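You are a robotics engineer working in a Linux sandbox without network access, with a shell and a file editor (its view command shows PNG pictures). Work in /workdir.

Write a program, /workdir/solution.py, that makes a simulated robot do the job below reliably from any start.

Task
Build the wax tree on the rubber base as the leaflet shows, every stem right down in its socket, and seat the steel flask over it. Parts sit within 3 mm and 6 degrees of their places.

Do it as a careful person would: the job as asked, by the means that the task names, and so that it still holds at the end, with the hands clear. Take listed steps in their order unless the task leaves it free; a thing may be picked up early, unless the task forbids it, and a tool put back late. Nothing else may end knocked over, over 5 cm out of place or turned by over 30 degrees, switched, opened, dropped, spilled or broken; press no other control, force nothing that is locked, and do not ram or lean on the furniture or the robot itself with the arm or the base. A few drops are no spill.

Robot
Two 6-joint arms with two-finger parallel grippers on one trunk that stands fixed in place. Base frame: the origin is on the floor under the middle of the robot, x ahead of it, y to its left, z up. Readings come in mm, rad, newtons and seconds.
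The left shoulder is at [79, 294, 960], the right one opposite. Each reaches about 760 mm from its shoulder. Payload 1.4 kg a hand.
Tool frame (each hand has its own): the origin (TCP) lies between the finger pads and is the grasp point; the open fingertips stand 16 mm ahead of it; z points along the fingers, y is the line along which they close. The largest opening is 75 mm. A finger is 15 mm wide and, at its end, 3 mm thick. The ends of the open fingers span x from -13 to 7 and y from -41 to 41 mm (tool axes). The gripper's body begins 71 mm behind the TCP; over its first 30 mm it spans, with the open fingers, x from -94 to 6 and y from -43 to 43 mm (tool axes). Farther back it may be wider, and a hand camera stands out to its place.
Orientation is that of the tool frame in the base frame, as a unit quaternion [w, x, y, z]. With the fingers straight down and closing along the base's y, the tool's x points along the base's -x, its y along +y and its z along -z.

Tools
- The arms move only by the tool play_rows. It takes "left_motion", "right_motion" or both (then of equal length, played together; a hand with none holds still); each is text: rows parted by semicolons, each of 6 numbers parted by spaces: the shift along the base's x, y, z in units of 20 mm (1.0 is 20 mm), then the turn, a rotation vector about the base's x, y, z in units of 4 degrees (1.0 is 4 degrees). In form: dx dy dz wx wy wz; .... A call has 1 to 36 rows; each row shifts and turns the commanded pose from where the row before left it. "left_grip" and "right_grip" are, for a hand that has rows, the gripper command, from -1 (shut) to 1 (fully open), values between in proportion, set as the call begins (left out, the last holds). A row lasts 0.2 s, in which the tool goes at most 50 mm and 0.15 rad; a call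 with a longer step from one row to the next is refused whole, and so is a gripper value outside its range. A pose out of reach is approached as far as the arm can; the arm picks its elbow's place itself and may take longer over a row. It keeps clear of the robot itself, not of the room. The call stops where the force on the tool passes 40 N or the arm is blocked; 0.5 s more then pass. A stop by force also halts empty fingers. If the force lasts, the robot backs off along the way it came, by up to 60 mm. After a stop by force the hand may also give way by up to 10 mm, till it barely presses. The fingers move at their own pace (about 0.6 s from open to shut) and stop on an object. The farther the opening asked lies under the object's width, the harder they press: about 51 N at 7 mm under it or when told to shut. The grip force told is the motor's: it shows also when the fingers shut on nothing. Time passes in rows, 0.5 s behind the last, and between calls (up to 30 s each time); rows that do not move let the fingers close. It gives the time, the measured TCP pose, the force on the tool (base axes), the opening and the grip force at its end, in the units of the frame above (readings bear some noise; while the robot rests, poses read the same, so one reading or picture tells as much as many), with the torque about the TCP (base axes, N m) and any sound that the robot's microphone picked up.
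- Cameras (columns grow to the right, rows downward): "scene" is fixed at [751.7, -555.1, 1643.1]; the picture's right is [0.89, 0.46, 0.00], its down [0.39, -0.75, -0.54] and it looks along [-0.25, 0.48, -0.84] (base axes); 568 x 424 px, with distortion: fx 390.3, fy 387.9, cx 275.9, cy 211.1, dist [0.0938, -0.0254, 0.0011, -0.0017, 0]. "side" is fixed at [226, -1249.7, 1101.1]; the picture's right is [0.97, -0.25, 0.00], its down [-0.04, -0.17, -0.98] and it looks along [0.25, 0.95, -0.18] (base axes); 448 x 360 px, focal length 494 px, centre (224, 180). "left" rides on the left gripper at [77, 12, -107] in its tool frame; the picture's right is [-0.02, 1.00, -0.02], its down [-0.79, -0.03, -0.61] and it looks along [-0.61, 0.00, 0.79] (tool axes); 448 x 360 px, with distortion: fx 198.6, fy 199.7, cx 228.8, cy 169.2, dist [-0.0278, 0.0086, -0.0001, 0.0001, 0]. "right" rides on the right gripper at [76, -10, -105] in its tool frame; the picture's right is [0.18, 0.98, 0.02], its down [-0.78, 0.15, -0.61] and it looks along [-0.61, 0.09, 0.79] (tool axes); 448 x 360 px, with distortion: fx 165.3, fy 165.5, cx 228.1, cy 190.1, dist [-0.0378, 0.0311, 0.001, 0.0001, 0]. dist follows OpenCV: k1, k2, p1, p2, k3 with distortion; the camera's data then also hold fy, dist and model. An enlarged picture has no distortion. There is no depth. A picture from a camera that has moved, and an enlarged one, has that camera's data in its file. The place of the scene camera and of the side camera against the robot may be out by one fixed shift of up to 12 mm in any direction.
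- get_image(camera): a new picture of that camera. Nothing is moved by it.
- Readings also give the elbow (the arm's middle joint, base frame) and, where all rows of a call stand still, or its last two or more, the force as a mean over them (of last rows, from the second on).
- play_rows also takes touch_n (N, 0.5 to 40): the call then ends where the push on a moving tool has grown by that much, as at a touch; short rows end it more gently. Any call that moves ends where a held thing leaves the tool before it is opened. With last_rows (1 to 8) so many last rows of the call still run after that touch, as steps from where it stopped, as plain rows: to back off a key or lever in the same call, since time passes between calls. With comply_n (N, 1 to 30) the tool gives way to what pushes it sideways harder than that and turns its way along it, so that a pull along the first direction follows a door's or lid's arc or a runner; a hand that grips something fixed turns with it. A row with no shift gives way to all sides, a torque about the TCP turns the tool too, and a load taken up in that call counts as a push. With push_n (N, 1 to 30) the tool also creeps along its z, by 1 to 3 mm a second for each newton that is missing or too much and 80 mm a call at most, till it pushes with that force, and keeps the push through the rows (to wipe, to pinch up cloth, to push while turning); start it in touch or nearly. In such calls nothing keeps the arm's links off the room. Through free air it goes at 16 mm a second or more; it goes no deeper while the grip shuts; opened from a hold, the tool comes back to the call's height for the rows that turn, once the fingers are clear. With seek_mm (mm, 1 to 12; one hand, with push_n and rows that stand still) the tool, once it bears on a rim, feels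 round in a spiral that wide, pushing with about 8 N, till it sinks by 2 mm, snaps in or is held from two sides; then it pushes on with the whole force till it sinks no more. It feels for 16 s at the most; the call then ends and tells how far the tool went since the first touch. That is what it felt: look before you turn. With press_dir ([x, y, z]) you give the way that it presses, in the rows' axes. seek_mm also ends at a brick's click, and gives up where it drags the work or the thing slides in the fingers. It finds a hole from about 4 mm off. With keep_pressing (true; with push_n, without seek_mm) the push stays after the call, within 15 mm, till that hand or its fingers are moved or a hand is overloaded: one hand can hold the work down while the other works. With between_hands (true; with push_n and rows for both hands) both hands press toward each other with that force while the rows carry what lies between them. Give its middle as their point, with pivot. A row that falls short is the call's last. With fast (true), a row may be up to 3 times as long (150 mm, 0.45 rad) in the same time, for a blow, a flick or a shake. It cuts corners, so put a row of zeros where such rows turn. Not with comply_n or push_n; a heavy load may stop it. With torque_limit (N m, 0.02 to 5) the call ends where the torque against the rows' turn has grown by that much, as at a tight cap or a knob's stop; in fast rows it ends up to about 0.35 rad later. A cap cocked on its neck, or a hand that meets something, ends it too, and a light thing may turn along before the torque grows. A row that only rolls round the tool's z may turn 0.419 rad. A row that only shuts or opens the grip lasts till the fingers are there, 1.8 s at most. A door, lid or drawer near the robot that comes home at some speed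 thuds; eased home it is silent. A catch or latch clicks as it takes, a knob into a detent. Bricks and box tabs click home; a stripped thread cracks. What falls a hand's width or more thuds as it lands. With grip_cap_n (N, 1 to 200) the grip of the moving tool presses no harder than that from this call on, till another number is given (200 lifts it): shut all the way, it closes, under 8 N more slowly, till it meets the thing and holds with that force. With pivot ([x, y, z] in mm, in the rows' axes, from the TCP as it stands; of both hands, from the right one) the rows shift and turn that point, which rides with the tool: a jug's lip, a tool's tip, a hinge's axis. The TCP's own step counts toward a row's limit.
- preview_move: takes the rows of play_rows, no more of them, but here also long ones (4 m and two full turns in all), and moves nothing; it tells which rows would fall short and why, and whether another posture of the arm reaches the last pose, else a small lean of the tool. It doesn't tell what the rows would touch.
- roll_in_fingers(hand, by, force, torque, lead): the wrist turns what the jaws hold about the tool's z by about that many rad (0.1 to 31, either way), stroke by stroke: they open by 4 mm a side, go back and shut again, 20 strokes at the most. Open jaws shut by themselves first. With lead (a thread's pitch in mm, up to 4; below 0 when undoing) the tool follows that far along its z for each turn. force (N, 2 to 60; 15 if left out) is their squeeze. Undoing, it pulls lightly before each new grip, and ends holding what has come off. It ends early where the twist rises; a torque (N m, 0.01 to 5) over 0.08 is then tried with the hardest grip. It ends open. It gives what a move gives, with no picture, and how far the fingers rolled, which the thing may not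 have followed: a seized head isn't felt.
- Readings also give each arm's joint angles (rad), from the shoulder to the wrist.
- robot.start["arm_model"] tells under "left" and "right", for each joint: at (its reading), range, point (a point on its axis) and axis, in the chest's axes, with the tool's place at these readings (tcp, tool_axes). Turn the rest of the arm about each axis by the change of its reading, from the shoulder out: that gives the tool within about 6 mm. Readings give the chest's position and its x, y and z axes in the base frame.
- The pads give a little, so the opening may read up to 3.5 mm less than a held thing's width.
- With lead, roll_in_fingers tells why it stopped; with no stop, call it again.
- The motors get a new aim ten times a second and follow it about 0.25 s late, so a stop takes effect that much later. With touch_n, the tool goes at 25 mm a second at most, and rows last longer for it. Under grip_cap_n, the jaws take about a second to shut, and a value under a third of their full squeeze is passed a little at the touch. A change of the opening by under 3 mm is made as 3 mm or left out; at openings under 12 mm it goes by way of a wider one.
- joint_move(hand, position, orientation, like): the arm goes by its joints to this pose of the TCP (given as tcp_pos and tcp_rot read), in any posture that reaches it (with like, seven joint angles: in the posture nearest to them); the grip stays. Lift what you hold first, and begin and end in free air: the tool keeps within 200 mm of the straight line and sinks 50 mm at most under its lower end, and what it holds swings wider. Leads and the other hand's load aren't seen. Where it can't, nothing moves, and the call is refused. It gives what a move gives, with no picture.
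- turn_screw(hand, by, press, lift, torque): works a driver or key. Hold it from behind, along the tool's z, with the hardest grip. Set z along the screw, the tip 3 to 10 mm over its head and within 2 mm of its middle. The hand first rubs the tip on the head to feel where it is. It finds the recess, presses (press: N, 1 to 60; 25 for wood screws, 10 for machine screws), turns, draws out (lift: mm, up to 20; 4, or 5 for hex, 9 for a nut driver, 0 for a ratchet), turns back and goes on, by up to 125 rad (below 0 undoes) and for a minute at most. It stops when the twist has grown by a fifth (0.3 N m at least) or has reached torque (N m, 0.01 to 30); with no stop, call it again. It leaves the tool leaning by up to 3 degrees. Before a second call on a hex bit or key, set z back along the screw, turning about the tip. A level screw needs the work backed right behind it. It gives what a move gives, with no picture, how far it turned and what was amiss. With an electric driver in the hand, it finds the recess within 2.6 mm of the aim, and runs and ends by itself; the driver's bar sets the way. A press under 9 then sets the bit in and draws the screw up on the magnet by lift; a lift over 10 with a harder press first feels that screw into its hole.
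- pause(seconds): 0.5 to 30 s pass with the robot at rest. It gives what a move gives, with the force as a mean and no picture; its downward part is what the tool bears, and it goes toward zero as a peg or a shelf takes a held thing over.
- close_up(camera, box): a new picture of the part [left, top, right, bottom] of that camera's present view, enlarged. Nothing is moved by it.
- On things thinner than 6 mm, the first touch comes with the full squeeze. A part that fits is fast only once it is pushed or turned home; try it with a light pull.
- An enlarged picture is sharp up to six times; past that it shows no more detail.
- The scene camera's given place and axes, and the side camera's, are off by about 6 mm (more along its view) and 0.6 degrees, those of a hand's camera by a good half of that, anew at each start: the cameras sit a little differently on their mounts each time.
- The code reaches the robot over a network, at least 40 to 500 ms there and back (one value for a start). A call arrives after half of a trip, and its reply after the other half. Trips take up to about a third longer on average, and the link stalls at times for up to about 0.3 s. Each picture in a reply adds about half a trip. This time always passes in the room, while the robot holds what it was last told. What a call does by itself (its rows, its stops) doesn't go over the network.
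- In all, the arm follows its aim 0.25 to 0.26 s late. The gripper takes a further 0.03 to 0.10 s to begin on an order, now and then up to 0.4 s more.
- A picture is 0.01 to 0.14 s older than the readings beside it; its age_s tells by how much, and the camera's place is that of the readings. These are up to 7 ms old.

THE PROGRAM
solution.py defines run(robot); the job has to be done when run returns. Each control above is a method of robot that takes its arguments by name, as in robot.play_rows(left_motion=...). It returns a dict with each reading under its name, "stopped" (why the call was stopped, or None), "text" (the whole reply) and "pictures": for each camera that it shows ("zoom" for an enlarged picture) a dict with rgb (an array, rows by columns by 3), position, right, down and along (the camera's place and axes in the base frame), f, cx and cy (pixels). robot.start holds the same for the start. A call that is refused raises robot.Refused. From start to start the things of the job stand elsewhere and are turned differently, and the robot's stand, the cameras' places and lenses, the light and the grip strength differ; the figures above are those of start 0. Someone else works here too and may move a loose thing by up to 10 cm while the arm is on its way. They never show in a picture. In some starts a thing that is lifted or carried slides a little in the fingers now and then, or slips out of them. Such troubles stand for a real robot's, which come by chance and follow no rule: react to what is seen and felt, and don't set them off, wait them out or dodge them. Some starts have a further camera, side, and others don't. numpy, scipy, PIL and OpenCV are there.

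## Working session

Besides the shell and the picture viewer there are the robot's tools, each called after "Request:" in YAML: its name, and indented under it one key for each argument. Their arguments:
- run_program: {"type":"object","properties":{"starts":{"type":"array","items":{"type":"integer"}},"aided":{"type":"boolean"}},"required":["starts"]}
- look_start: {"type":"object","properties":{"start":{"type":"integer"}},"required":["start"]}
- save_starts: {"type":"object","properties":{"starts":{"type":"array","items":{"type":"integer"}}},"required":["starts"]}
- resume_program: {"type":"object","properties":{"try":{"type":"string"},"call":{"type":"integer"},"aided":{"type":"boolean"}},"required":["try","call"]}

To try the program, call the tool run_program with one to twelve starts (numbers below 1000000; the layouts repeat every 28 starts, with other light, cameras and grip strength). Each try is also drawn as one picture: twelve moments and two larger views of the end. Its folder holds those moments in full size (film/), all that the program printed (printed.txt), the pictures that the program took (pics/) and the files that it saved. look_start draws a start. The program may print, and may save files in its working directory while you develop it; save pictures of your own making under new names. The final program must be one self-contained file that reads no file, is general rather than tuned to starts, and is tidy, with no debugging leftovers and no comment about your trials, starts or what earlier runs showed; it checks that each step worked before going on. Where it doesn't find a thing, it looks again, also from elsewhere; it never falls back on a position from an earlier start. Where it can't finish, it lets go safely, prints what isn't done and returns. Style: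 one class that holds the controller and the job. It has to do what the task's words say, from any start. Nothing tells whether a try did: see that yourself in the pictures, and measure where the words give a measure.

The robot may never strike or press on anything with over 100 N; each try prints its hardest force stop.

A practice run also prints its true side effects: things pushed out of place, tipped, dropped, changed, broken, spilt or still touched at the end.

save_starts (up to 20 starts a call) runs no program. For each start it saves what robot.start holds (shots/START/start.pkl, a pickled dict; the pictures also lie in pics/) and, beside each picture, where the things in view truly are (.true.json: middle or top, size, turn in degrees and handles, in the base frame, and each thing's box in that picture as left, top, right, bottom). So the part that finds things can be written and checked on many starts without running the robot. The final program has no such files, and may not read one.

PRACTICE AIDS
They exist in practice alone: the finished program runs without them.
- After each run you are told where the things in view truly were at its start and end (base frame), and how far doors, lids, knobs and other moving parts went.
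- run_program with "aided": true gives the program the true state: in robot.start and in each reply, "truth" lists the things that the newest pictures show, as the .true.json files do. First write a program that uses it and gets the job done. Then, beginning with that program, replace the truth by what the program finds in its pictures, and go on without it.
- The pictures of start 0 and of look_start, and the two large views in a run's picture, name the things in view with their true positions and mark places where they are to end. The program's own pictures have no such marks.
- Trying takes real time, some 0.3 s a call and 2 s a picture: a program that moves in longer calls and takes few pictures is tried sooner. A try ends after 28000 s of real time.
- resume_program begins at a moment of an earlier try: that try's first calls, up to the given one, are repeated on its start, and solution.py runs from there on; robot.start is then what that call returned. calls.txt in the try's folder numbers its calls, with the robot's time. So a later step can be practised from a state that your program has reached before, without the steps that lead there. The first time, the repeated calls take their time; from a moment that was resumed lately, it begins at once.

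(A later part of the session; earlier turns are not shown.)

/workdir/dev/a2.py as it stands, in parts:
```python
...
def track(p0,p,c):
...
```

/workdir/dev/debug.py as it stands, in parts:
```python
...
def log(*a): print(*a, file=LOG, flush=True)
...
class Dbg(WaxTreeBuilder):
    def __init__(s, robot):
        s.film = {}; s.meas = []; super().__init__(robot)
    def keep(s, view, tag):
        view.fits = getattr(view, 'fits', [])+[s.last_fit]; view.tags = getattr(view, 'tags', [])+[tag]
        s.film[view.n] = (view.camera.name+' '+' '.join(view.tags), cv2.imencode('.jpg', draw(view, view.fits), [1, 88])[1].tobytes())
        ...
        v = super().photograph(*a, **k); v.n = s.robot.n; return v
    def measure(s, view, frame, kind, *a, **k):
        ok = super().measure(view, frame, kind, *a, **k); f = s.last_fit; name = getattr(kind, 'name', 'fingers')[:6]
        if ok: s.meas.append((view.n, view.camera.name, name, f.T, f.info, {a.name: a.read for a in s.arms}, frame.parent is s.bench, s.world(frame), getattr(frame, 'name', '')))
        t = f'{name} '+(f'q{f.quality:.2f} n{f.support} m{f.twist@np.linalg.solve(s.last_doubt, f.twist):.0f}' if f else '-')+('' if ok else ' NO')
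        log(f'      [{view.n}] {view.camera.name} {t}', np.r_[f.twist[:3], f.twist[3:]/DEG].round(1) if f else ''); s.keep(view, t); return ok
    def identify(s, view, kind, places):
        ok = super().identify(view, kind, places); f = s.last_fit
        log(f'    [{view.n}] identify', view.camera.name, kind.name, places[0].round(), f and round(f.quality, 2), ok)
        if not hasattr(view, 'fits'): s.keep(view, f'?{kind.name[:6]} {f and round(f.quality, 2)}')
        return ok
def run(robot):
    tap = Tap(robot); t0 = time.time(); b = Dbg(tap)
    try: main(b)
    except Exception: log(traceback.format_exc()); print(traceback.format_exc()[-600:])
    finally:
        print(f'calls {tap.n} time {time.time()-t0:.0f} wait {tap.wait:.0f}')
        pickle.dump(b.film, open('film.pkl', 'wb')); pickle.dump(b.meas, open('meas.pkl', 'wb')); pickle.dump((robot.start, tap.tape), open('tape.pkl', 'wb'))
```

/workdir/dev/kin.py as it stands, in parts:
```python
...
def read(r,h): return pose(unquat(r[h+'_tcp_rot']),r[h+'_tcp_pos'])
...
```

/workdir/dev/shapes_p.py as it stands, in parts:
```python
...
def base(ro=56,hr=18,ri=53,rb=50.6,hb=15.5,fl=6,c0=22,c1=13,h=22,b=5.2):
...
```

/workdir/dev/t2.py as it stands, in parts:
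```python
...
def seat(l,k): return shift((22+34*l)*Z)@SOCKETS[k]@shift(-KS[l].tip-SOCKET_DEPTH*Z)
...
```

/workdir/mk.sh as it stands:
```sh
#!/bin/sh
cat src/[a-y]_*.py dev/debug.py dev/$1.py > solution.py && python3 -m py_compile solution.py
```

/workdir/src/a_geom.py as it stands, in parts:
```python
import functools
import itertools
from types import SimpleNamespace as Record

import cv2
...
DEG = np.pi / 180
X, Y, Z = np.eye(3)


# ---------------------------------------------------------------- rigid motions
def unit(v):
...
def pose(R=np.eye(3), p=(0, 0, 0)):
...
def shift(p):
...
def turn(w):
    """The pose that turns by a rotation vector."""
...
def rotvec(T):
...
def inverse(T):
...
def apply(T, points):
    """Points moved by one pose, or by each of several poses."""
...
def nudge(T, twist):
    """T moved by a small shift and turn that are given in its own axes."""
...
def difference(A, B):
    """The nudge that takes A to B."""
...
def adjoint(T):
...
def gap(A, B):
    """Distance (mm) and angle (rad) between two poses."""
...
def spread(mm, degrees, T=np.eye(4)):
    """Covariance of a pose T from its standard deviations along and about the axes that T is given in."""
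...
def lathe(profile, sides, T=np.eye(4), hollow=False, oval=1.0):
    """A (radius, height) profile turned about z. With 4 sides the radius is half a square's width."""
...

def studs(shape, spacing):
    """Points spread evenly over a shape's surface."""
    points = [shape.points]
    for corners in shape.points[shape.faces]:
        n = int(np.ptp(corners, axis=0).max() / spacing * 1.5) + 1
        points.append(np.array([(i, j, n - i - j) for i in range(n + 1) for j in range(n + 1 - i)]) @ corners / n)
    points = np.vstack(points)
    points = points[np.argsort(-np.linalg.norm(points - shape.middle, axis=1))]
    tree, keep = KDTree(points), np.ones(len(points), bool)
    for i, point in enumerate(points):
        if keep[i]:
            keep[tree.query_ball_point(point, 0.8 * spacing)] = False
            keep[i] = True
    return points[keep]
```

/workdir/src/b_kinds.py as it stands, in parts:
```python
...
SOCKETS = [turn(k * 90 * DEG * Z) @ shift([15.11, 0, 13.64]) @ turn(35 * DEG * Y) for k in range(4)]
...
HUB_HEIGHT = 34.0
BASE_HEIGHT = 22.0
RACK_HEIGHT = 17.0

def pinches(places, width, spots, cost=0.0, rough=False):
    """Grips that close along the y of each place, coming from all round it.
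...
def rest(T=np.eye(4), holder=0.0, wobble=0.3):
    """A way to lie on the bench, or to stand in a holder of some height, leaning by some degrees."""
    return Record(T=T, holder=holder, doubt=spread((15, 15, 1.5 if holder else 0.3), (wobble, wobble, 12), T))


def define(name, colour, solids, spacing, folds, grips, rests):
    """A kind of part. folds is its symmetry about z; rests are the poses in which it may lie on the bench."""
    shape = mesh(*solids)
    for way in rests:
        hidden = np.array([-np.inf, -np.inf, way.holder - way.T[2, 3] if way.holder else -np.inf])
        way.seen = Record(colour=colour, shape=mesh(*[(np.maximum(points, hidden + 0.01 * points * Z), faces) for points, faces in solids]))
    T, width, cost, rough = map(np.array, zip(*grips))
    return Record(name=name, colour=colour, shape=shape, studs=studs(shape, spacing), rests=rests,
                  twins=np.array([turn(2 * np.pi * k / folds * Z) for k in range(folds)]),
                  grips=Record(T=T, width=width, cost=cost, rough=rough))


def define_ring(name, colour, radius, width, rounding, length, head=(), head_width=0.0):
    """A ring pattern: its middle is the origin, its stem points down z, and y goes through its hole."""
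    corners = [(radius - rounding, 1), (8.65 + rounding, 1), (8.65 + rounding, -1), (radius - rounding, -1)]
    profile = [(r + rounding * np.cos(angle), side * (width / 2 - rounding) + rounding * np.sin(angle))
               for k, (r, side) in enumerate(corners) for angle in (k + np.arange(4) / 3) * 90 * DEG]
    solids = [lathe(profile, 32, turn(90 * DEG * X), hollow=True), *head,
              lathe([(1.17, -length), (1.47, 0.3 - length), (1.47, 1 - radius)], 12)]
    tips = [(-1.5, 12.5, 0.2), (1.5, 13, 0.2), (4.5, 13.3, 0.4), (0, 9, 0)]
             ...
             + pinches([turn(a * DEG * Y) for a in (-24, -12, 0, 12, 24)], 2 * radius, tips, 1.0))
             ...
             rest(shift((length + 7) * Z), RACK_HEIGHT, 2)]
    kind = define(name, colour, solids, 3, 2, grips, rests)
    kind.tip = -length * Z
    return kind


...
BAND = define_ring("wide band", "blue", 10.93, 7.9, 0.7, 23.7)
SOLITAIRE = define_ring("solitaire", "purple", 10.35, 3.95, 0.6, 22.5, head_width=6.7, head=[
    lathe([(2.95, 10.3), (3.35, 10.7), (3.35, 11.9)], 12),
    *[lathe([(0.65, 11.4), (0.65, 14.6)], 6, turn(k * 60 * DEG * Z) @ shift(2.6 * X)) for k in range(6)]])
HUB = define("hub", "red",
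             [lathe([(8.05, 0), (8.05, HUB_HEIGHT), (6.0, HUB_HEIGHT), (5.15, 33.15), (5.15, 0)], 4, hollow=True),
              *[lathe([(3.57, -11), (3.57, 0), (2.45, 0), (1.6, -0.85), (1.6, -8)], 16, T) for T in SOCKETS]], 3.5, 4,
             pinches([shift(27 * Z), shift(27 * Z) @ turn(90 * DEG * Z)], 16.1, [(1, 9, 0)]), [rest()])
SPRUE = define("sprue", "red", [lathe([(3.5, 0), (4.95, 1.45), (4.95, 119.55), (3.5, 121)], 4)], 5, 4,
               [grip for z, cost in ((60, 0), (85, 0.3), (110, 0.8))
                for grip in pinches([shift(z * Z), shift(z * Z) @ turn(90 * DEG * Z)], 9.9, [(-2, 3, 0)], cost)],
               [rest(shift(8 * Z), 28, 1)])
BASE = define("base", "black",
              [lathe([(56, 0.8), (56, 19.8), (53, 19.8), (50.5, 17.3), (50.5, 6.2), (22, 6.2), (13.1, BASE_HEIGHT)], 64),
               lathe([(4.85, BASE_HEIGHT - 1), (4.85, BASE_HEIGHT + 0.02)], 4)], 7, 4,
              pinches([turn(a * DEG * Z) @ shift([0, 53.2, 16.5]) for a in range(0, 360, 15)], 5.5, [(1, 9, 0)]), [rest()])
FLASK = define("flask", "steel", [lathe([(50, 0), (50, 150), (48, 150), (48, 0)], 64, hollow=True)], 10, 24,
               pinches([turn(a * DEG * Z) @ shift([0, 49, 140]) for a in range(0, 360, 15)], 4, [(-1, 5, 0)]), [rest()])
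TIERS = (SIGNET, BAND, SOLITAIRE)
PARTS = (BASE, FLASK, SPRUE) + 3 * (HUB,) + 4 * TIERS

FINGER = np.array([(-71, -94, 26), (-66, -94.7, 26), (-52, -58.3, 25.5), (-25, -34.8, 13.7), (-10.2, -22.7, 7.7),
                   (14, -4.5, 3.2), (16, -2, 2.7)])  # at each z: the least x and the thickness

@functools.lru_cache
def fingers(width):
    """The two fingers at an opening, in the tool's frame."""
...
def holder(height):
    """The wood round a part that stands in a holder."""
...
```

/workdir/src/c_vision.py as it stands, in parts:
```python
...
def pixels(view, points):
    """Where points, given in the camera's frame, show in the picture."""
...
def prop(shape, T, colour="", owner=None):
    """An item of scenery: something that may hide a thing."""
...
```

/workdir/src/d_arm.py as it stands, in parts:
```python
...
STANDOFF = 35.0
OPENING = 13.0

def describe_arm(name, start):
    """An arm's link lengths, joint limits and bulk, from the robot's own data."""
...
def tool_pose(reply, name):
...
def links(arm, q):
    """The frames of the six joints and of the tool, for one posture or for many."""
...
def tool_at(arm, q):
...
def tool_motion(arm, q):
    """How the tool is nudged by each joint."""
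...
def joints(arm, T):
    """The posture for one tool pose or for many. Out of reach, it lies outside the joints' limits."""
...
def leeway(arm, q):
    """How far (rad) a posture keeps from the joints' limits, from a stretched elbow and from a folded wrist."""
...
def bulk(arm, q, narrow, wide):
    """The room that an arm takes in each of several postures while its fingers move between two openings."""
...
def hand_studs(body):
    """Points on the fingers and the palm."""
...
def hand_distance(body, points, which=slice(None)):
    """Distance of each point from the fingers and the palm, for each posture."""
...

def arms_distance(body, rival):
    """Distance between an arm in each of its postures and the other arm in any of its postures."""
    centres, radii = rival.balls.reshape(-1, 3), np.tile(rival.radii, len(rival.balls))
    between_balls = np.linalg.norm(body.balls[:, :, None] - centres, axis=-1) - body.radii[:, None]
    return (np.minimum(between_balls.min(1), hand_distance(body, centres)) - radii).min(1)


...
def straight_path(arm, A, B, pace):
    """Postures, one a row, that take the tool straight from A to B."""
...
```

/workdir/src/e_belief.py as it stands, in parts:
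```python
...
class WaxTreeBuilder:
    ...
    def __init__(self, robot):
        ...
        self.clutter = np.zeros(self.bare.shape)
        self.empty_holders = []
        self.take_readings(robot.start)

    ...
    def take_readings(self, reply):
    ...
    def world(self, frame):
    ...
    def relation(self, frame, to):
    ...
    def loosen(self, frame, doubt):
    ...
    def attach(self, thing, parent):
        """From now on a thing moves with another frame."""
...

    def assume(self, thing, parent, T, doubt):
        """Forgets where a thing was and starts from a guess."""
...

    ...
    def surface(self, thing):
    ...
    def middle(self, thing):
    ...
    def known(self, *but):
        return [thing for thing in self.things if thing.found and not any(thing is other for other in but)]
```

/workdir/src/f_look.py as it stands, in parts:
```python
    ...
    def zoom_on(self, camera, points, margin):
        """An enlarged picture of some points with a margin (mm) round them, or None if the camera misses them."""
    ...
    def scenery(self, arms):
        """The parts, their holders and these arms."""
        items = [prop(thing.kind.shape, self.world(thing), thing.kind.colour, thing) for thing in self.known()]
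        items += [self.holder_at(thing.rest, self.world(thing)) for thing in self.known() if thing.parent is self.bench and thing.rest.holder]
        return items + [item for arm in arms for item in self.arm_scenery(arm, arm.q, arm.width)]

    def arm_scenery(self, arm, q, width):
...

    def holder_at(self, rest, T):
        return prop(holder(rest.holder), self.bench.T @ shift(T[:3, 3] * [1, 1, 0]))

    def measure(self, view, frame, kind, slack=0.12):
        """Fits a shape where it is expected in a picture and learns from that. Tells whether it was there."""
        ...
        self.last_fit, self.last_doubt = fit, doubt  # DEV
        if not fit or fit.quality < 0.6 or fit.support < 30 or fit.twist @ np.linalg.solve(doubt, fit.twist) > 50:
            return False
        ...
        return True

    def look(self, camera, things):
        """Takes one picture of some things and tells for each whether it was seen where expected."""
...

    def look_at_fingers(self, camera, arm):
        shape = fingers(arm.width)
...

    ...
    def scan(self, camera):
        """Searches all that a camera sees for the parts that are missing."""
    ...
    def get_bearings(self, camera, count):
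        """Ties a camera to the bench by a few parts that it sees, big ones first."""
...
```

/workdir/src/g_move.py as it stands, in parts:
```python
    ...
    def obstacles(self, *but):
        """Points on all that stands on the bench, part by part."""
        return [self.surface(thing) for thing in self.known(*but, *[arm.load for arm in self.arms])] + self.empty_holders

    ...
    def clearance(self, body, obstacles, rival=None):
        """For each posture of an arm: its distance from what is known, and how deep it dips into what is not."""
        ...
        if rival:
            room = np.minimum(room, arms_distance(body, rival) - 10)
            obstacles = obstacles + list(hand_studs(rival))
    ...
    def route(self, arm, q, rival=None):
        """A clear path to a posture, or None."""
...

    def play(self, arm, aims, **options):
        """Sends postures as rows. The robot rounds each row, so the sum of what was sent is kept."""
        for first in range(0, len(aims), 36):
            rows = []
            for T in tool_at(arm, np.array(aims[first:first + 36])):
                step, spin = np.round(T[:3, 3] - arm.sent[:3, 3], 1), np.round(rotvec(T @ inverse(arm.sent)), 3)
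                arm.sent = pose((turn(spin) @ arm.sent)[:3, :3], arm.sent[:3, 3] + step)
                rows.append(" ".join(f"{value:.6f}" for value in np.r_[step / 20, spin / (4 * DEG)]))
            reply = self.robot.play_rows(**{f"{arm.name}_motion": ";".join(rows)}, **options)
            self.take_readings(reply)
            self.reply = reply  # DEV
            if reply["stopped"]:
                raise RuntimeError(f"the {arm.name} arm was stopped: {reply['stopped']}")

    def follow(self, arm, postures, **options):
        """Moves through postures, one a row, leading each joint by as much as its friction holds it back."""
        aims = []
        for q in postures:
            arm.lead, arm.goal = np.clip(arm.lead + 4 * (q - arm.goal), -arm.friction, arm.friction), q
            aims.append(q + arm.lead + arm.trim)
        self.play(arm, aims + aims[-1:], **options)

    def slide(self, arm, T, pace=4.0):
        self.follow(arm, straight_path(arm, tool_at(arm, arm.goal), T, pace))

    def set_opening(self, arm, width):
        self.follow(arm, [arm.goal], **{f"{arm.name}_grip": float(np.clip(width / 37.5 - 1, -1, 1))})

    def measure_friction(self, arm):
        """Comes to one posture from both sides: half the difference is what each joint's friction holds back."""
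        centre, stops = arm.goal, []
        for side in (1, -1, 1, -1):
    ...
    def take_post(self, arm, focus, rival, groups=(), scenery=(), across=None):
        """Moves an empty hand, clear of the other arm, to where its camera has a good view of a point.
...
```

```bash
cd /workdir && export OMP_NUM_THREADS=1 && cat > dev/g2.py <<'E'
exec(open('dev/lib.py').read())
import re,collections
from scipy.optimize import minimize
S,tape=pickle.load(open('runs/017_start8/tape.pkl','rb')); data=pickle.load(open('runs/017_start8/guard.pkl','rb'))
L,R=describe_arm('left',S),describe_arm('right',S); print(L.lengths,L.wrist)
for q,Ts,t in data:
    m=re.search(r'\(row (\d+): ([^;]*)',t)
    if not m or int(m[1])<=6: continue
    n=int(m[1])-1; ql=joints(L,Ts[n]); rb=bulk(R,q,23,23); lb=bulk(L,ql,20,20); ls=hand_studs(lb)[0]
    D=np.linalg.norm(rb.balls[0][:,None]-ls,axis=2)-rb.radii[:,None]; i,j=np.unravel_index(D.argmin(),D.shape); h=hand_distance(rb,ls).min()
    if D.min()>16 and h>16: print('ball',i,round(D.min()),'in link',apply(inverse(links(R,q)[R.ball_links[i]]),ls[j]).round(),'tool',apply(inverse(lb.T[0]),ls[j]).round(), 'ball in tool',apply(inverse(lb.T[0]),rb.balls[0][i]).round())
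    elif h<D.min(): print('hand',round(h),apply(inverse(rb.T[0]),lb.T[0][:3,3]).round(),(rb.T[0][:3,:3].T@lb.T[0][:3,2]).round(1),round(D.min()))
E
python3 dev/g2.py
```

```text
[ 20.   263.97 252.16  74.01] [ -43.98   -0.01 -166.34]
ball 11 20 in link [201.  42.  46.] tool [-94.  43. -71.] ball in tool [-106.   70.  -23.]
ball 13 18 in link [275.  47. -14.] tool [-9. 14.  9.] ball in tool [-29.  60.  30.]
hand -7 [ 10.  44. -42.] [-0.2 -0.6  0.8] -2
hand 4 [ -0.  67. -84.] [ 0.  -0.6  0.8] 15
hand -6 [  6.  53. -68.] [-0.1 -0.6  0.8] 18
ball 5 40 in link [277.  78. -30.] tool [-2. 10. 16.] ball in tool [-26.  27.  95.]
ball 6 26 in link [-4. 58. 77.] tool [-2. 10. 16.] ball in tool [-30.  22.  71.]
ball 8 32 in link [74. 60. 72.] tool [ 7. 13. 16.] ball in tool [10. 24. 83.]
ball 10 20 in link [142.  49.  49.] tool [  1. -13.  16.] ball in tool [-13. -38.  63.]
ball 7 24 in link [41. 45. 87.] tool [  7. -13.  16.] ball in tool [ 18. -54.  58.]
hand -12 [-37.  41. -85.] [-0. -1. -0.] 8
ball 18 25 in link [ 118.   23. -107.] tool [ -4. -13.  14.] ball in tool [-34.  -9.  45.]
ball 4 34 in link [203.  46. -64.] tool [-5. 13. 14.] ball in tool [-62.  12.  68.]
ball 11 45 in link [185.  81.  17.] tool [  7. -36. -55.] ball in tool [  52. -100.  -35.]
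ball 7 27 in link [50. 52. 80.] tool [ -2. -10.  16.] ball in tool [-19. -28.  74.]
ball 8 17 in link [78. 47. 63.] tool [  7. -13.  16.] ball in tool [20. -5. 67.]
ball 10 25 in link [135.  57.  45.] tool [  7. -13.  16.] ball in tool [ 24. -56.  56.]
ball 12 17 in link [237.  45.  26.] tool [-94.  43. -71.] ball in tool [-134.   53.  -38.]
hand 2 [  23.   46. -106.] [-0.2 -0.4  0.9] 18
hand -4 [ 16.  44. -66.] [-0.2 -0.5  0.8] 17
hand 1 [ 20.  57. -87.] [-0.3 -0.4  0.9] 13
ball 8 38 in link [61. 67. 70.] tool [ 1. 13. 16.] ball in tool [-9. 54. 77.]
hand -10 [ 13.  40. -74.] [-0.1 -0.5  0.9] -2
hand 6 [ 25.  49. -99.] [-0.2 -0.4  0.9] 12
hand 0 [ 22.  40. -50.] [-0.2 -0.6  0.8] 9
hand 2 [-29.  55. -32.] [ 0.4 -0.7  0.6] 18
hand -7 [-24.  35. -22.] [ 0.4 -0.7  0.6] 25
ball 13 19 in link [250.  55.  -3.] tool [-94. -36. -71.] ball in tool [-146.  -38.  -56.]
ball 8 38 in link [65. 74. 32.] tool [-4. 13. 14.] ball in tool [-18.  76.  51.]
hand 3 [-42.  60. -57.] [ 0.4 -0.6  0.6] 32
hand -12 [ -1.  42. -64.] [ 0.2 -0.9  0.5] 7
ball 13 16 in link [250.  19.  48.] tool [ 7. 13. 16.] ball in tool [12. 64. 25.]
ball 10 21 in link [151.  51.  -0.] tool [   6.   43. -101.] ball in tool [ 33.  93. -95.]
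ball 4 28 in link [218.  48. -54.] tool [-4. 13. 14.] ball in tool [-47.  29.  71.]
hand 9 [-26.  59. -34.] [ 0.3 -0.8  0.6] 22
```

```bash
cd /workdir && python3 - <<'E'
import re
def sub(f,a,b,n=1):
    s=open(f).read(); assert a in s,(f,a); open(f,'w').write(s.replace(a,b) if n==0 else s.replace(a,b,n))
open('dev/ed.py','w').write('''def sub(f,a,b,n=1):
    f=f if '/' in f else __import__('glob').glob(f'/workdir/src/{f}_*.py')[0]
    s=open(f).read(); assert a in s,(f,a); assert n==0 or s.count(a)==1,('many',a); open(f,'w').write(s.replace(a,b))
def cut(f,a,z,b):
    f=f if '/' in f else __import__('glob').glob(f'/workdir/src/{f}_*.py')[0]
    s=open(f).read(); i=s.index(a); j=s.index(z,i+1) if z else len(s); open(f,'w').write(s[:i]+b+s[j:])
''')
exec(open('dev/ed.py').read())
# kinds
sub('b','def define(name, colour, solids, spacing, folds, grips, rests):\n    """A kind of part. folds is its symmetry about z; rests are the poses in which it may lie on the bench."""',
 'def define(name, colour, solids, grips, rests, spacing, folds, squeeze, catch, length=0.0):\n    """A kind of part, with the ways to grip it and the ways in which it may lie on the bench.\n\n    folds is its symmetry about z and squeeze the grip (N) that suits it. Its tip lies by length under\n    its origin, and finds its way into a seat from as far off as catch.\n    """')
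sub('b','rests=rests,\n','rests=rests, squeeze=squeeze, catch=catch, tip=-length * Z,\n')
sub('b','''    kind = define(name, colour, solids, 3, 2, grips, rests)
    kind.tip = -length * Z
    return kind
''','''    return define(name, colour, solids, grips, rests, spacing=3, folds=2, squeeze=20, catch=1.0, length=length)
''')
cut('b','HUB = define(','TIERS =','''HUB = define("hub", "red",
             [lathe([(8.05, 0), (8.05, HUB_HEIGHT), (6.0, HUB_HEIGHT), (5.15, 33.15), (5.15, 0)], 4, hollow=True),
              *[lathe([(3.57, -11), (3.57, 0), (2.45, 0), (1.6, -0.85), (1.6, -8)], 16, T) for T in SOCKETS]],
             pinches([shift(28 * Z), shift(28 * Z) @ turn(90 * DEG * Z)], 16.1, [(1, 9, 0)]), [rest()],
             spacing=3.5, folds=4, squeeze=8, catch=1.3)
SPRUE = define("sprue", "red", [lathe([(4.15, 0), (4.95, 0.8), (4.95, SPRUE_LENGTH - 1.45), (3.5, SPRUE_LENGTH)], 4)],
               [grip for z, cost in ((70, 0), (90, 0.3), (110, 0.8))
                for grip in pinches([shift(z * Z), shift(z * Z) @ turn(90 * DEG * Z)], 9.9, [(-2, 3, 0)], cost)],
               [rest(shift(8 * Z), 28, 1)], spacing=5, folds=4, squeeze=20, catch=0.9)
BASE = define("base", "black",
              [lathe([(56, 0.8), (56, 20), (53, 20), (50.5, 17.3), (50.5, 6.2), (22, 6.2), (13, BASE_HEIGHT)], 64),
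               lathe([(5.05, BASE_HEIGHT - 1), (5.05, BASE_HEIGHT + 0.02)], 4)],
              pinches([turn(a * DEG * Z) @ shift([0, 53.2, 16.5]) for a in range(0, 360, 15)], 5.5, [(1, 9, 0)]), [rest()],
              spacing=7, folds=4, squeeze=200, catch=5)
FLASK = define("flask", "steel", [lathe([(50, 0), (50, 150), (48, 150), (48, 0)], 64, hollow=True)],
               pinches([turn(a * DEG * Z) @ shift([0, 49, 140]) for a in range(0, 360, 15)], 4, [(-1, 5, 0)]), [rest()],
               spacing=10, folds=24, squeeze=200, catch=2)
''')
sub('b','RACK_HEIGHT = 17.0','SPRUE_LENGTH = 121.0\nSPRUE_DEPTH = 14.0\nRACK_HEIGHT = 17.0')
# arm
sub('d','OPENING = 13.0','''OPEN_TO_TAKE = 19.0
OPEN_TO_LEAVE = 13.0
RUN_UP = np.array([0.012, 0.014, 0.014, 0.02, 0.02, 0.02])  # travel after which a joint has forgotten how it stood
DETOURS = np.random.default_rng(0).normal(0, RUN_UP, (3000, 6))''')
sub('d','''    centres, radii = rival.balls.reshape(-1, 3), np.tile(rival.radii, len(rival.balls))
    between_balls = np.linalg.norm(body.balls[:, :, None] - centres, axis=-1) - body.radii[:, None]
    return (np.minimum(between_balls.min(1), hand_distance(body, centres)) - radii).min(1)
''','''    guard = body.radii + np.where(np.arange(len(body.radii)) < 14, 30, 6)
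    centres, radii = rival.balls.reshape(-1, 3), np.tile(guard, len(rival.balls))
    between_balls = np.linalg.norm(body.balls[:, :, None] - centres, axis=-1) - (body.radii + guard)[:, None] / 2
    from_hand = KDTree(hand_studs(rival).reshape(-1, 3)).query(body.balls, distance_upper_bound=150)[0] - guard
    return np.minimum((np.minimum(between_balls.min(1), hand_distance(body, centres)) - radii).min(1), from_hand.min(1))
''')
sub('g','arms_distance(body, rival) - 10','arms_distance(body, rival)')
# belief
sub('e','    def assume(self','''    def relabel(self, thing, T):
        """Turns the frame of a thing that has nothing attached to it."""
        thing.T = thing.T @ T
        self.doubt[thing.slot] = adjoint(inverse(T)) @ self.doubt[thing.slot]
        self.doubt[:, thing.slot] = self.doubt[:, thing.slot] @ adjoint(inverse(T)).T

    def unsettle(self, thing, amount=1.0):
        """Allows for a thing, and all that carries it, having been moved by a touch."""
        if thing.fitted:
            self.loosen(thing, amount ** 2 * (spread(0.4, 2) if thing.kind in TIERS else spread(0.15, 0.5)))
            self.unsettle(thing.parent, amount)
        elif thing.parent is self.bench:
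            lean, spin = thing.rest.wobble / 3, 40 / thing.kind.shape.radius
            self.loosen(thing, amount ** 2 * spread((0.8, 0.8, 0.1), (lean, lean, spin), thing.T))
        else:
            lever = adjoint(inverse(thing.T) @ shift(8 * Z))
            self.loosen(thing, amount ** 2 * lever @ spread((0.4, 0.15, 0.4), (0.6, 1.5, 0.6)) @ lever.T)

    def assume(self''')
sub('b','return Record(T=T, holder=holder, doubt','return Record(T=T, holder=holder, wobble=wobble, doubt')
sub('e','        self.empty_holders = []\n','        self.holders = []\n')
sub('f','''        items = [prop(thing.kind.shape, self.world(thing), thing.kind.colour, thing) for thing in self.known()]
        items += [self.holder_at(thing.rest, self.world(thing)) for thing in self.known() if thing.parent is self.bench and thing.rest.holder]
        return items + [''','''        items = [prop(thing.kind.shape, self.world(thing), thing.kind.colour, thing) for thing in self.known()]
        items += [self.holder_of(thing) for thing in self.known() if thing.parent is self.bench and thing.rest.holder]
        return items + self.holders + [''')
cut('f','    def holder_at','    def measure','''    def holder_of(self, thing):
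        return prop(holder(thing.rest.holder), self.bench.T @ shift(thing.T[:3, 3] * [1, 1, 0]))

''')
sub('f','def measure(self, view, frame, kind, slack=0.12):','def measure(self, view, frame, kind, slack=0.12, least=0.6):')
sub('f','fit.quality < 0.6 or','fit.quality < least or')
cut('f','    def look(self','    def look_at_fingers','''    def track(self, view, thing):
        """Measures a part, allowing that it was moved if it fits badly where it was."""
        doubt = self.doubt.copy()
        for amount, least in ((0, 0.75), (4, 0.75), (0, 0.6), (2, 0.6)):
            self.unsettle(thing, amount)
            if self.measure(view, thing, thing.kind, least=least):
                return True
            self.doubt = doubt.copy()
        return False

    def look(self, camera, things):
        """Takes one picture of some things and tells for each whether it was seen where expected."""
        doubts = [J[:3] @ self.doubt @ J[:3].T for _, J in (self.relation(thing, camera) for thing in things)]
        view = self.zoom_on(camera, np.vstack([self.surface(thing) for thing in things]), 5 + 1.5 * np.sqrt(max(map(np.trace, doubts))))
        return np.array([bool(view) and self.track(view, thing) for thing in things])

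    def read_hole(self, camera):
        """Finds how the base is turned from the dark corners of its square hole. Tells whether they showed."""
        view = self.zoom_on(camera, self.surface(self.base), 8)
        if not view or not self.track(view, self.base):
            return False
        radius, angle = np.meshgrid((5.4, 5.8, 6.2, 6.6), np.arange(0, 360, 5) * DEG)
        ring = np.dstack([radius * np.cos(angle), radius * np.sin(angle), 0 * angle + BASE_HEIGHT])
        shade = cv2.remap(view.image.mean(2), pixels(view, apply(self.relation(self.base, camera)[0], ring)).astype(np.float32), None, cv2.INTER_CUBIC)
        wave = np.mean((shade.mean() - shade) * np.exp(4j * angle)) / (shade.std() + 1e-6)
        log("  hole", abs(wave), np.angle(wave) / 4 / DEG)  # DEV
        if abs(wave) < 0.3:
            return False
        self.relabel(self.base, turn(np.angle(wave) / 4 * Z))
        self.loosen(self.base, spread(0, (0, 0, 2)))
        return self.track(view, self.base)

''')
# move
sub('g',' + self.empty_holders',' + [apply(item.T, studs(item.shape, 10)) for item in self.holders]')
cut('g','    def play(self','    def follow(self','''    def play(self, arm, aims, **options):
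        """Sends postures as rows. The robot rounds each row, so the sum of what was sent is kept."""
        rows = []
        for T in tool_at(arm, np.array(aims)):
            distance, angle = gap(arm.sent, T)
            for left in range(int(max(distance / 48, angle / 0.145)) + 1, 0, -1):
                step, spin = np.round((T[:3, 3] - arm.sent[:3, 3]) / left, 1), np.round(rotvec(T @ inverse(arm.sent)) / left, 3)
                arm.sent = pose((turn(spin) @ arm.sent)[:3, :3], arm.sent[:3, 3] + step)
                rows.append(" ".join(f"{value:.6f}" for value in np.r_[step / 20, spin / (4 * DEG)]))
        for first in range(0, len(rows), 36):
            reply = self.robot.play_rows(**{f"{arm.name}_motion": ";".join(rows[first:first + 36])}, **options)
            self.take_readings(reply)
            self.reply = reply  # DEV
            reason = reply["stopped"] or next((value for key, value in reply.items() if "out of reach" in key), None)
            if reason:
                self.start_afresh(arm, reply)
                raise RuntimeError(f"the {arm.name} arm was stopped: {reason}")

    def start_afresh(self, arm, reply):
        """After a stop it is unknown how far the command had got, so it is set to where the arm is."""
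        arm.sent = tool_pose(reply, arm.name)
        with contextlib.suppress(self.robot.Refused):
            self.take_readings(self.robot.joint_move(hand=arm.name, position=reply[f"{arm.name}_tcp_pos"], orientation=reply[f"{arm.name}_tcp_rot"],
                                                     like=reply[f"{arm.name}_joint angles"]))
        self.relax(arm)

    def relax(self, arm):
        """Makes the place where an arm has come to rest its goal, so that it presses on nothing."""
        arm.goal, arm.trim, arm.lead = arm.q, arm.read - arm.q, np.zeros(6)

''')
sub('a','import functools','import contextlib\nimport functools')
sub('a','from types import SimpleNamespace as Record\n','')
sub('a','X, Y, Z = np.eye(3)\n','X, Y, Z = np.eye(3)\nRecord = type("Record", (types.SimpleNamespace,), {"__eq__": object.__eq__, "__hash__": object.__hash__})\n')
sub('a','import itertools\n','import itertools\nimport types\n')
sub('a','def studs(shape','@functools.lru_cache\ndef studs(shape')
sub('e','not any(thing is other for other in but)','thing not in but')
E
cat > src/h_hand.py <<'E'
    # ------------------------------------------------------------ choosing grips

    def grip_costs(self, arm, T, grips, lift, opening, obstacles, allowed=True):
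        """What each grip costs on a part at T: coming or going with open fingers, and holding it lifted."""
        tools = T @ grips.T
        stages = joints(arm, np.array([tools, tools @ shift(-STANDOFF * Z), shift(lift) @ tools]))
        spare = leeway(arm, stages).min(0)
        cost = np.where(allowed & (spare > 0.05), 0.15 / np.maximum(spare, 0.05), np.inf)
        for q, weight in zip(stages, (8, 5, 3)):
            live = np.isfinite(cost)
            if live.any():
                width = np.broadcast_to(grips.width, len(live))[live]
                room, dip = self.clearance(bulk(arm, q[live], width, width + opening), obstacles)
                cost[live] += np.where(room > 2, weight / np.clip(room, 2, 25), np.inf) + dip / 25
        return cost

    def taking_costs(self, arm, thing):
        grips = thing.kind.grips
        return grips.cost + self.grip_costs(arm, self.world(thing), grips, 30 * Z, OPEN_TO_TAKE, self.obstacles(thing))

    def fitting_costs(self, arm, seat, grips, obstacles):
        T = self.world(seat.parent) @ seat.T
        return self.grip_costs(arm, T, grips, (seat.depth + 20) * T[:3, 2], OPEN_TO_LEAVE, obstacles, ~grips.rough)

    # ------------------------------------------------------------ taking and letting go

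    def travel(self, arm, q):
        path = self.route(arm, q, bulk(arm.other, arm.other.q, 0, arm.other.width))
        if path is None:
            raise RuntimeError(f"no clear way for the {arm.name} arm")
        self.follow(arm, path)

    def arrive(self, arm, poses, focus, watched, across):
        """Takes a hand to the first of the poses that it will work in, and posts the other hand to watch.

        watched lists parts and where they will be.
        """
        postures = joints(arm, np.array(poses))
        path = self.route(arm, postures[0])
        if path is None:
            raise RuntimeError(f"no clear way for the {arm.name} arm")
        scenery = [item for item in self.scenery([]) if np.linalg.norm(item.middle - focus) < 3.5 * item.radius + 20 and (item.owner is not arm.load or not arm.load)]
        scenery += self.arm_scenery(arm, postures[-1], arm.width) + [prop(thing.kind.shape, T) for thing, T in watched if thing is arm.load]
        groups = []
        for thing, T in watched:
            points = apply(T, thing.kind.studs)
            groups.append(points[np.argsort(np.linalg.norm(points - focus, axis=1))[:96:8]])
        self.take_post(arm.other, focus, bulk(arm, np.vstack([path[::3], postures]), 0, arm.width), groups, scenery, across)
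        self.travel(arm, postures[0])

    def observe(self, arm, things):
        """Looks at things with both hands' cameras. Tells whether each showed in at least one of them."""
        return (self.look(arm.camera, things) | self.look(arm.other.camera, things)).all()

    def come_again(self, arm, T, way, gain):
        """Backs off by way and comes to T anew, making up for a share of what the joints missed last time.

        Every joint gets a run-up, so that friction and play leave it in the same state each time.
        """
        arm.trim = arm.trim + gain * (arm.goal - arm.q)
        q = joints(arm, T)
        straight = joints(arm, shift(way) @ T) - q
        starts = np.sign(straight + DETOURS) * np.maximum(np.abs(straight + DETOURS), RUN_UP)
        start = q + starts[np.linalg.norm((starts - straight) @ tool_motion(arm, q).T * [1, 1, 1, 70, 70, 70], axis=1).argmin()]
        self.follow(arm, [*straight_path(arm, tool_at(arm, arm.goal), tool_at(arm, start), 4), *np.linspace(start, q, 8)])
        self.note_arrival(arm, start)  # DEV

    def dock(self, arm, thing, grip, tolerance):
        """Brings open fingers round a part. Gives how far they are off the grip, between the pads."""
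        if not self.observe(arm, [thing]):
            raise RuntimeError(f"the {thing.kind.name} is not where it was")
        for attempt in range(9):
            T = self.world(thing) @ grip
            self.come_again(arm, T, -12 * T[:3, 2], 0.7 if attempt else 1)
            self.unsettle(thing, 0.5)
            if not self.observe(arm, [thing]):
                break
            miss = difference(self.world(thing) @ grip @ shift(10 * Z), arm.T @ shift(10 * Z))
            log(f"  dock [{self.robot.n}]", miss[:3], miss[3:] / DEG)  # DEV
            if np.all(np.abs(miss) < np.r_[tolerance, 0.06, 0.06, 0.06] * (1 + 0.12 * attempt)):
                return miss
        raise RuntimeError(f"the {arm.name} hand does not get round the {thing.kind.name}")

    def grasp(self, arm, thing, index):
        """Shuts a hand that stands off a part on it, with one of the part's grips."""
        grips = thing.kind.grips
        miss = self.dock(arm, thing, grips.T[index], (1.5, 1.8, 1.3))
        self.follow(arm, [arm.goal], **{f"{arm.name}_grip": -1.0, "grip_cap_n": thing.kind.squeeze})
        log("  closed", arm.width, self.reply[f"{arm.name}_gripper_force"])  # DEV
        if thing.parent is self.bench and thing.rest.holder:
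            self.holders.append(self.holder_of(thing))
        self.assume(thing, arm, inverse(nudge(grips.T[index] @ shift(10 * Z), miss * [1, 0, 1, 0, 1, 0]) @ shift(-10 * Z)), spread(0.3, 0))
        arm.load, thing.fitted = thing, False
        self.unsettle(thing, 3)

    def pick(self, arm, thing, index):
        T = self.world(thing) @ thing.kind.grips.T[index]
        self.set_opening(arm, thing.kind.grips.width[index] + OPEN_TO_TAKE)
        self.arrive(arm, [T @ shift(-STANDOFF * Z), T], apply(T, 10 * Z), [(thing, self.world(thing))], T[:3, 1])
        self.grasp(arm, thing, index)
        self.slide(arm, shift(30 * Z) @ tool_at(arm, arm.goal), 3)
        if not self.observe(arm, [thing]):
            raise RuntimeError(f"the {thing.kind.name} is not in the hand")
        log("  in hand", difference(thing.kind.grips.T[index], inverse(thing.T)) * [1, 1, 1, 57, 57, 57])  # DEV

    def release(self, arm):
        """Opens a hand and draws it back."""
        self.relax(arm)
        self.follow(arm, [arm.goal])
        self.set_opening(arm, arm.width + OPEN_TO_LEAVE)
        arm.load = None
        self.slide(arm, tool_at(arm, arm.goal) @ shift(-STANDOFF * Z), 3)

    # ------------------------------------------------------------ fitting

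    def misfit(self, thing, seat):
        """How a part's tip is off its place in a seat."""
        tip = shift(thing.kind.tip)
        return difference(self.world(seat.parent) @ seat.T @ tip, self.world(thing) @ tip)

    def insert(self, arm, seat):
        thing, kind = arm.load, arm.load.kind

        def tool(height):
            return self.world(seat.parent) @ seat.T @ shift(height * Z) @ inverse(thing.T)

        def check(touched, tag):
            self.unsettle(thing, touched)
            self.unsettle(seat.parent, touched)
            if not self.observe(arm, [seat.parent, thing]):
                raise RuntimeError(f"the {kind.name} or the {seat.parent.kind.name} is not where it was")
            miss = self.misfit(thing, seat)
            log(f"  {tag} [{self.robot.n}] tip", miss[:3], "ang", miss[3:] / DEG, "F", self.reply[arm.name + "_ft_force"], arm.width)  # DEV
            return np.hypot(*miss[:2]), miss[2]

        mouth = self.world(seat.parent) @ seat.T @ shift(seat.depth * Z)
        focus = apply(mouth, kind.tip)
        across = unit(np.cross(mouth[:3, 2], (tool(seat.depth) @ arm.mount)[:3, 3] - focus))
        self.arrive(arm, [tool(seat.depth + 25), tool(0), tool(seat.depth)], focus, [(thing, mouth), (seat.parent, self.world(seat.parent))], across)
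        check(0.5, "standoff")
        gain = 1
        for attempt in range(16):
            self.come_again(arm, tool(seat.depth + 2), 12 * mouth[:3, 2], gain)
            aside, height = check(0.2, "hover")
            gain = 0.6
            if aside > kind.catch:
                continue
            self.slide(arm, shift((seat.depth - 5 - height) * mouth[:3, 2]) @ tool_at(arm, arm.goal), 1.8)
            aside, height = check(1, "enter")
            if aside < 1.5 and height < seat.depth - 1.5:
                break
            self.slide(arm, shift(9 * mouth[:3, 2]) @ tool_at(arm, arm.goal), 3)
            gain = 0
        else:
            raise RuntimeError(f"the {kind.name} does not go in")
        while height > 25:
            arm.trim = arm.trim + 0.5 * (arm.goal - arm.q)
            self.slide(arm, tool(height - 20), 3)
            last, height = height, check(1, "down")[1]
            if height > last - 5:
                break
        for over in (0, 4, 8, 14):
            self.slide(arm, tool(-over), 2.5)
            check(1, f"push{over}")
        self.attach(thing, seat.parent)
        thing.fitted = True
        self.release(arm)
        check(1.5, "released")
        log("  rel", difference(pose(), thing.T) * [1, 1, 1, 57, 57, 57])  # DEV

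E
python3 - <<'E'
exec(open('/workdir/dev/ed.py').read())
sub('/workdir/dev/debug.py',"s.film = {}; s.meas = []; super","s.film = {}; s.meas = []; s.arr = []; super")
sub('/workdir/dev/debug.py',"    def keep(s, view, tag):","""    def note_arrival(s, arm, start): s.pending = (arm, start)
    def observe(s, arm, things):
        r = super().observe(arm, things)
        if getattr(s, 'pending', None):
            a, st = s.pending; s.pending = None; s.arr.append(dict(n=s.robot.n, arm=a.name, start=st, goal=a.goal, trim=a.trim, lead=a.lead, read=a.read, q=a.q, err=a.errors.copy(), J=a.motion[:, :6]))
        return r
    def keep(s, view, tag):""")
sub('/workdir/dev/debug.py',"pickle.dump(b.meas,","pickle.dump(b.arr, open('arr.pkl', 'wb')); pickle.dump(b.meas,")
cut('/workdir/dev/debug.py',"    def measure(s,","    def identify(","""    def track(s, view, thing):
        s.quiet = True; s.tries = 0
        ok = super().track(view, thing); s.quiet = False; s.report(view, thing, thing.kind, ok); return ok
    def measure(s, view, frame, kind, *a, **k):
        ok = super().measure(view, frame, kind, *a, **k)
        if getattr(s, 'quiet', 0): s.tries += 1
        else: s.tries = 1; s.report(view, frame, kind, ok)
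        return ok
    def report(s, view, frame, kind, ok):
        f = s.last_fit; name = getattr(kind, 'name', 'fingers')[:6]
        if ok: s.meas.append((view.n, view.camera.name, name, f.T, f.info, {a.name: a.read for a in s.arms}, frame.parent is s.bench, s.world(frame), getattr(frame, 'name', '')))
        t = f'{name} '+(f'q{f.quality:.2f} n{f.support} m{f.twist@np.linalg.solve(s.last_doubt, f.twist):.0f}' if f else '-')+('*'*(s.tries-1) if ok else ' NO')
        log(f'      [{view.n}] {view.camera.name} {t}', np.r_[f.twist[:3], f.twist[3:]/DEG].round(1) if f else ''); s.keep(view, t)
""")
E
cat > dev/x3.py <<'E'
def survey(b):
    for cam in sorted(b.fixed_cameras,key=lambda c:c.name):
        b.get_bearings(cam,3); b.scan(cam)
    for a in b.arms:
        b.look_at_fingers(a.camera,a); b.get_bearings(a.camera,3); b.measure_friction(a); b.set_opening(a,20); b.look_at_fingers(a.camera,a)
        log(a.name,'friction',a.friction*1e3,'err',a.errors[0]*1e3,difference(a.mount,a.camera.T))
    for a in b.arms:
        for d in (unit(np.array([1,1,2.])),unit(np.array([-1,-1,2.]))):
            b.take_post(a,b.middle(b.base),bulk(a.other,a.other.q,0,75),across=d); b.get_bearings(a.camera,4); b.read_hole(a.camera); b.look_at_fingers(a.camera,a.other)
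            log(a.name,'err',a.errors[0]*1e3,difference(a.mount,a.camera.T),b.bench.T[2,3])
        b.travel(a,a.home)
    print('bench',b.bench.T[2,3],'missing',[t.kind.name for t in b.things if not t.found],'yaw',rotvec(b.base.T)/DEG)
def carry(b,kind,parent,T,depth):
    best=(np.inf,)
    seats=[Record(parent=parent,T=T@tw,depth=depth) for tw in kind.twins]
    for a in b.arms:
        F=np.array([b.fitting_costs(a,s,kind.grips,b.obstacles()) for s in seats])
        for thing in [t for t in b.known() if t.kind is kind and not t.fitted]:
            d=b.taking_costs(a,thing)+F
            if d.min()<best[0]: best=(d.min(),thing,a,*np.unravel_index(d.argmin(),d.shape))
    cost,thing,a,s,i=best; g=kind.grips; log('CARRY',kind.name,a.name,cost,g.width[i],inverse(g.T[i])[:3,2:].T.ravel())
    b.pick(a,thing,i); b.insert(a,seats[s])
    return thing
def main(b):
    survey(b)
    s=carry(b,SPRUE,b.base,shift(8*Z),14)
    z=s.T[2,3]
    h=carry(b,HUB,s,shift((22-z)*Z),121+z-22)
    for k,kind in enumerate((BAND,SOLITAIRE,BAND,SOLITAIRE)):
        try: carry(b,kind,h,SOCKETS[k]@shift(-kind.tip-8*Z),8)
        except ValueError: log('no plan',k)
E
./mk.sh x3
```

```text
(no output)
```

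Request:
run_program:
  starts: [8,13]

```text
start 8: the program ran to its end; ended at 191 s after 164 calls; force stops 0; side effects: none; picture: runs/018_start8/film.png
truly, at the start (base frame, mm): rubber sprue base middle [401.0, -113.0, 753.0], turned -24.0 degrees; square wax sprue middle [441.0, -312.0, 811.0], turned 134.0 degrees; wax sprue hub middle [496.0, -392.0, 759.0], turned -97.0 degrees; signet ring pattern middle [348.0, 31.0, 746.0], turned 113.0 degrees; signet ring pattern middle [471.0, 276.0, 746.0], turned -98.0 degrees; signet ring pattern middle [314.0, 192.0, 746.0], turned 40.0 degrees; signet ring pattern middle [613.0, 218.0, 746.0], turned -82.0 degrees; wax sprue hub middle [286.0, -228.0, 759.0], turned -90.0 degrees; wide band pattern middle [514.0, 164.0, 767.0], turned -140.0 degrees; wide band pattern middle [552.0, 28.0, 767.0], turned 26.0 degrees; wide band pattern middle [505.0, 77.0, 767.0], turned 130.0 degrees; wide band pattern middle [561.0, 115.0, 767.0], turned 10.0 degrees; wax sprue hub middle [545.0, -89.0, 759.0], turned 45.0 degrees; solitaire pattern middle [566.0, 159.0, 767.0], turned -66.0 degrees; solitaire pattern middle [501.0, 33.0, 767.0], turned 74.0 degrees; solitaire pattern middle [557.0, 71.0, 767.0], turned 96.0 degrees
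truly, at the end (base frame, mm): rubber sprue base middle [401.0, -113.0, 753.0], turned -24.0 degrees; square wax sprue middle [465.0, -92.0, 764.0], turned 12.0 degrees; wax sprue hub middle [496.0, -392.0, 759.0], turned -97.0 degrees; signet ring pattern middle [348.0, 31.0, 746.0], turned 113.0 degrees; signet ring pattern middle [471.0, 276.0, 746.0], turned -98.0 degrees; signet ring pattern middle [314.0, 192.0, 746.0], turned 40.0 degrees; signet ring pattern middle [613.0, 218.0, 746.0], turned -82.0 degrees; wax sprue hub middle [286.0, -228.0, 759.0], turned -90.0 degrees; wide band pattern middle [514.0, 164.0, 767.0], turned -140.0 degrees; wide band pattern middle [552.0, 28.0, 767.0], turned 26.0 degrees; wide band pattern middle [505.0, 77.0, 767.0], turned 130.0 degrees; wide band pattern middle [561.0, 115.0, 767.0], turned 10.0 degrees; wax sprue hub middle [545.0, -89.0, 759.0], turned 45.0 degrees; solitaire pattern middle [566.0, 159.0, 767.0], turned -66.0 degrees; solitaire pattern middle [501.0, 33.0, 767.0], turned 74.0 degrees; solitaire pattern middle [557.0, 71.0, 767.0], turned 96.0 degrees
bench 740.5504781801434 missing [] yaw [-0.04 -0.02 20.11]
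most recent call last):
  File "solution.py", line 1365, in run
    try: main(b)
         ~~~~^^^
  File "solution.py", line 1395, in main
    s=carry(b,SPRUE,b.base,shift(8*Z),14)
  File "solution.py", line 1391, in carry
    b.pick(a,thing,i); b.insert(a,seats[s])
                       ~~~~~~~~^^^^^^^^^^^^
  File "solution.py", line 1302, in insert
    check(1.5, "released")
    ~~~~~^^^^^^^^^^^^^^^^^
  File "solution.py", line 1265, in check
    raise RuntimeError(f"the {kind.name} or the {seat.parent.kind.name} is not where it was")
RuntimeError: the sprue or the base is not where it was

calls 164 time 163 wait 146

start 13: the program ran to its end; ended at 153 s after 173 calls; force stops 0; side effects: tree trunk is still touched; picture: runs/018_start13/film.png
truly, at the start (base frame, mm): rubber sprue base middle [335.0, -91.0, 753.0], turned -17.0 degrees; square wax sprue middle [504.0, -250.0, 810.0], turned 169.0 degrees; wax sprue hub middle [319.0, -245.0, 759.0], turned -127.0 degrees; signet ring pattern middle [324.0, 232.0, 745.0], turned -134.0 degrees; signet ring pattern middle [337.0, 38.0, 745.0], turned -139.0 degrees; signet ring pattern middle [492.0, -97.0, 745.0], turned -31.0 degrees; signet ring pattern middle [329.0, 105.0, 745.0], turned -48.0 degrees; wax sprue hub middle [476.0, -176.0, 759.0], turned 88.0 degrees; wide band pattern middle [542.0, 92.0, 766.0], turned 59.0 degrees; wide band pattern middle [485.0, 131.0, 766.0], turned 176.0 degrees; wide band pattern middle [490.0, 87.0, 766.0], turned -87.0 degrees; wide band pattern middle [546.0, 49.0, 766.0], turned 140.0 degrees; wax sprue hub middle [243.0, -239.0, 759.0], turned -107.0 degrees; solitaire pattern middle [495.0, 43.0, 767.0], turned 145.0 degrees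; solitaire pattern middle [537.0, 136.0, 767.0], turned 16.0 degrees; solitaire pattern middle [481.0, 174.0, 767.0], turned 135.0 degrees
truly, at the end (base frame, mm): rubber sprue base middle [335.0, -91.0, 753.0], turned -17.0 degrees; square wax sprue middle [350.0, -82.0, 821.0], turned -150.0 degrees; wax sprue hub middle [319.0, -245.0, 759.0], turned -127.0 degrees; signet ring pattern middle [324.0, 232.0, 745.0], turned -134.0 degrees; signet ring pattern middle [337.0, 38.0, 745.0], turned -139.0 degrees; signet ring pattern middle [492.0, -97.0, 745.0], turned -31.0 degrees; signet ring pattern middle [329.0, 105.0, 745.0], turned -48.0 degrees; wax sprue hub middle [476.0, -176.0, 759.0], turned 88.0 degrees; wide band pattern middle [542.0, 92.0, 766.0], turned 59.0 degrees; wide band pattern middle [485.0, 131.0, 766.0], turned 176.0 degrees; wide band pattern middle [490.0, 87.0, 766.0], turned -87.0 degrees; wide band pattern middle [546.0, 49.0, 766.0], turned 140.0 degrees; wax sprue hub middle [243.0, -239.0, 759.0], turned -107.0 degrees; solitaire pattern middle [495.0, 43.0, 767.0], turned 145.0 degrees; solitaire pattern middle [537.0, 136.0, 767.0], turned 16.0 degrees; solitaire pattern middle [481.0, 174.0, 767.0], turned 135.0 degrees
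bench 740.4612152410721 missing ['wide band'] yaw [-0.03 -0.   28.62]
st recent call last):
  File "solution.py", line 1365, in run
    try: main(b)
         ~~~~^^^
  File "solution.py", line 1395, in main
    s=carry(b,SPRUE,b.base,shift(8*Z),14)
  File "solution.py", line 1391, in carry
    b.pick(a,thing,i); b.insert(a,seats[s])
                       ~~~~~~~~^^^^^^^^^^^^
  File "solution.py", line 1298, in insert
    check(1, f"push{over}")
    ~~~~~^^^^^^^^^^^^^^^^^^
  File "solution.py", line 1265, in check
    raise RuntimeError(f"the {kind.name} or the {seat.parent.kind.name} is not where it was")
RuntimeError: the sprue or the base is not where it was

calls 173 time 154 wait 132
```

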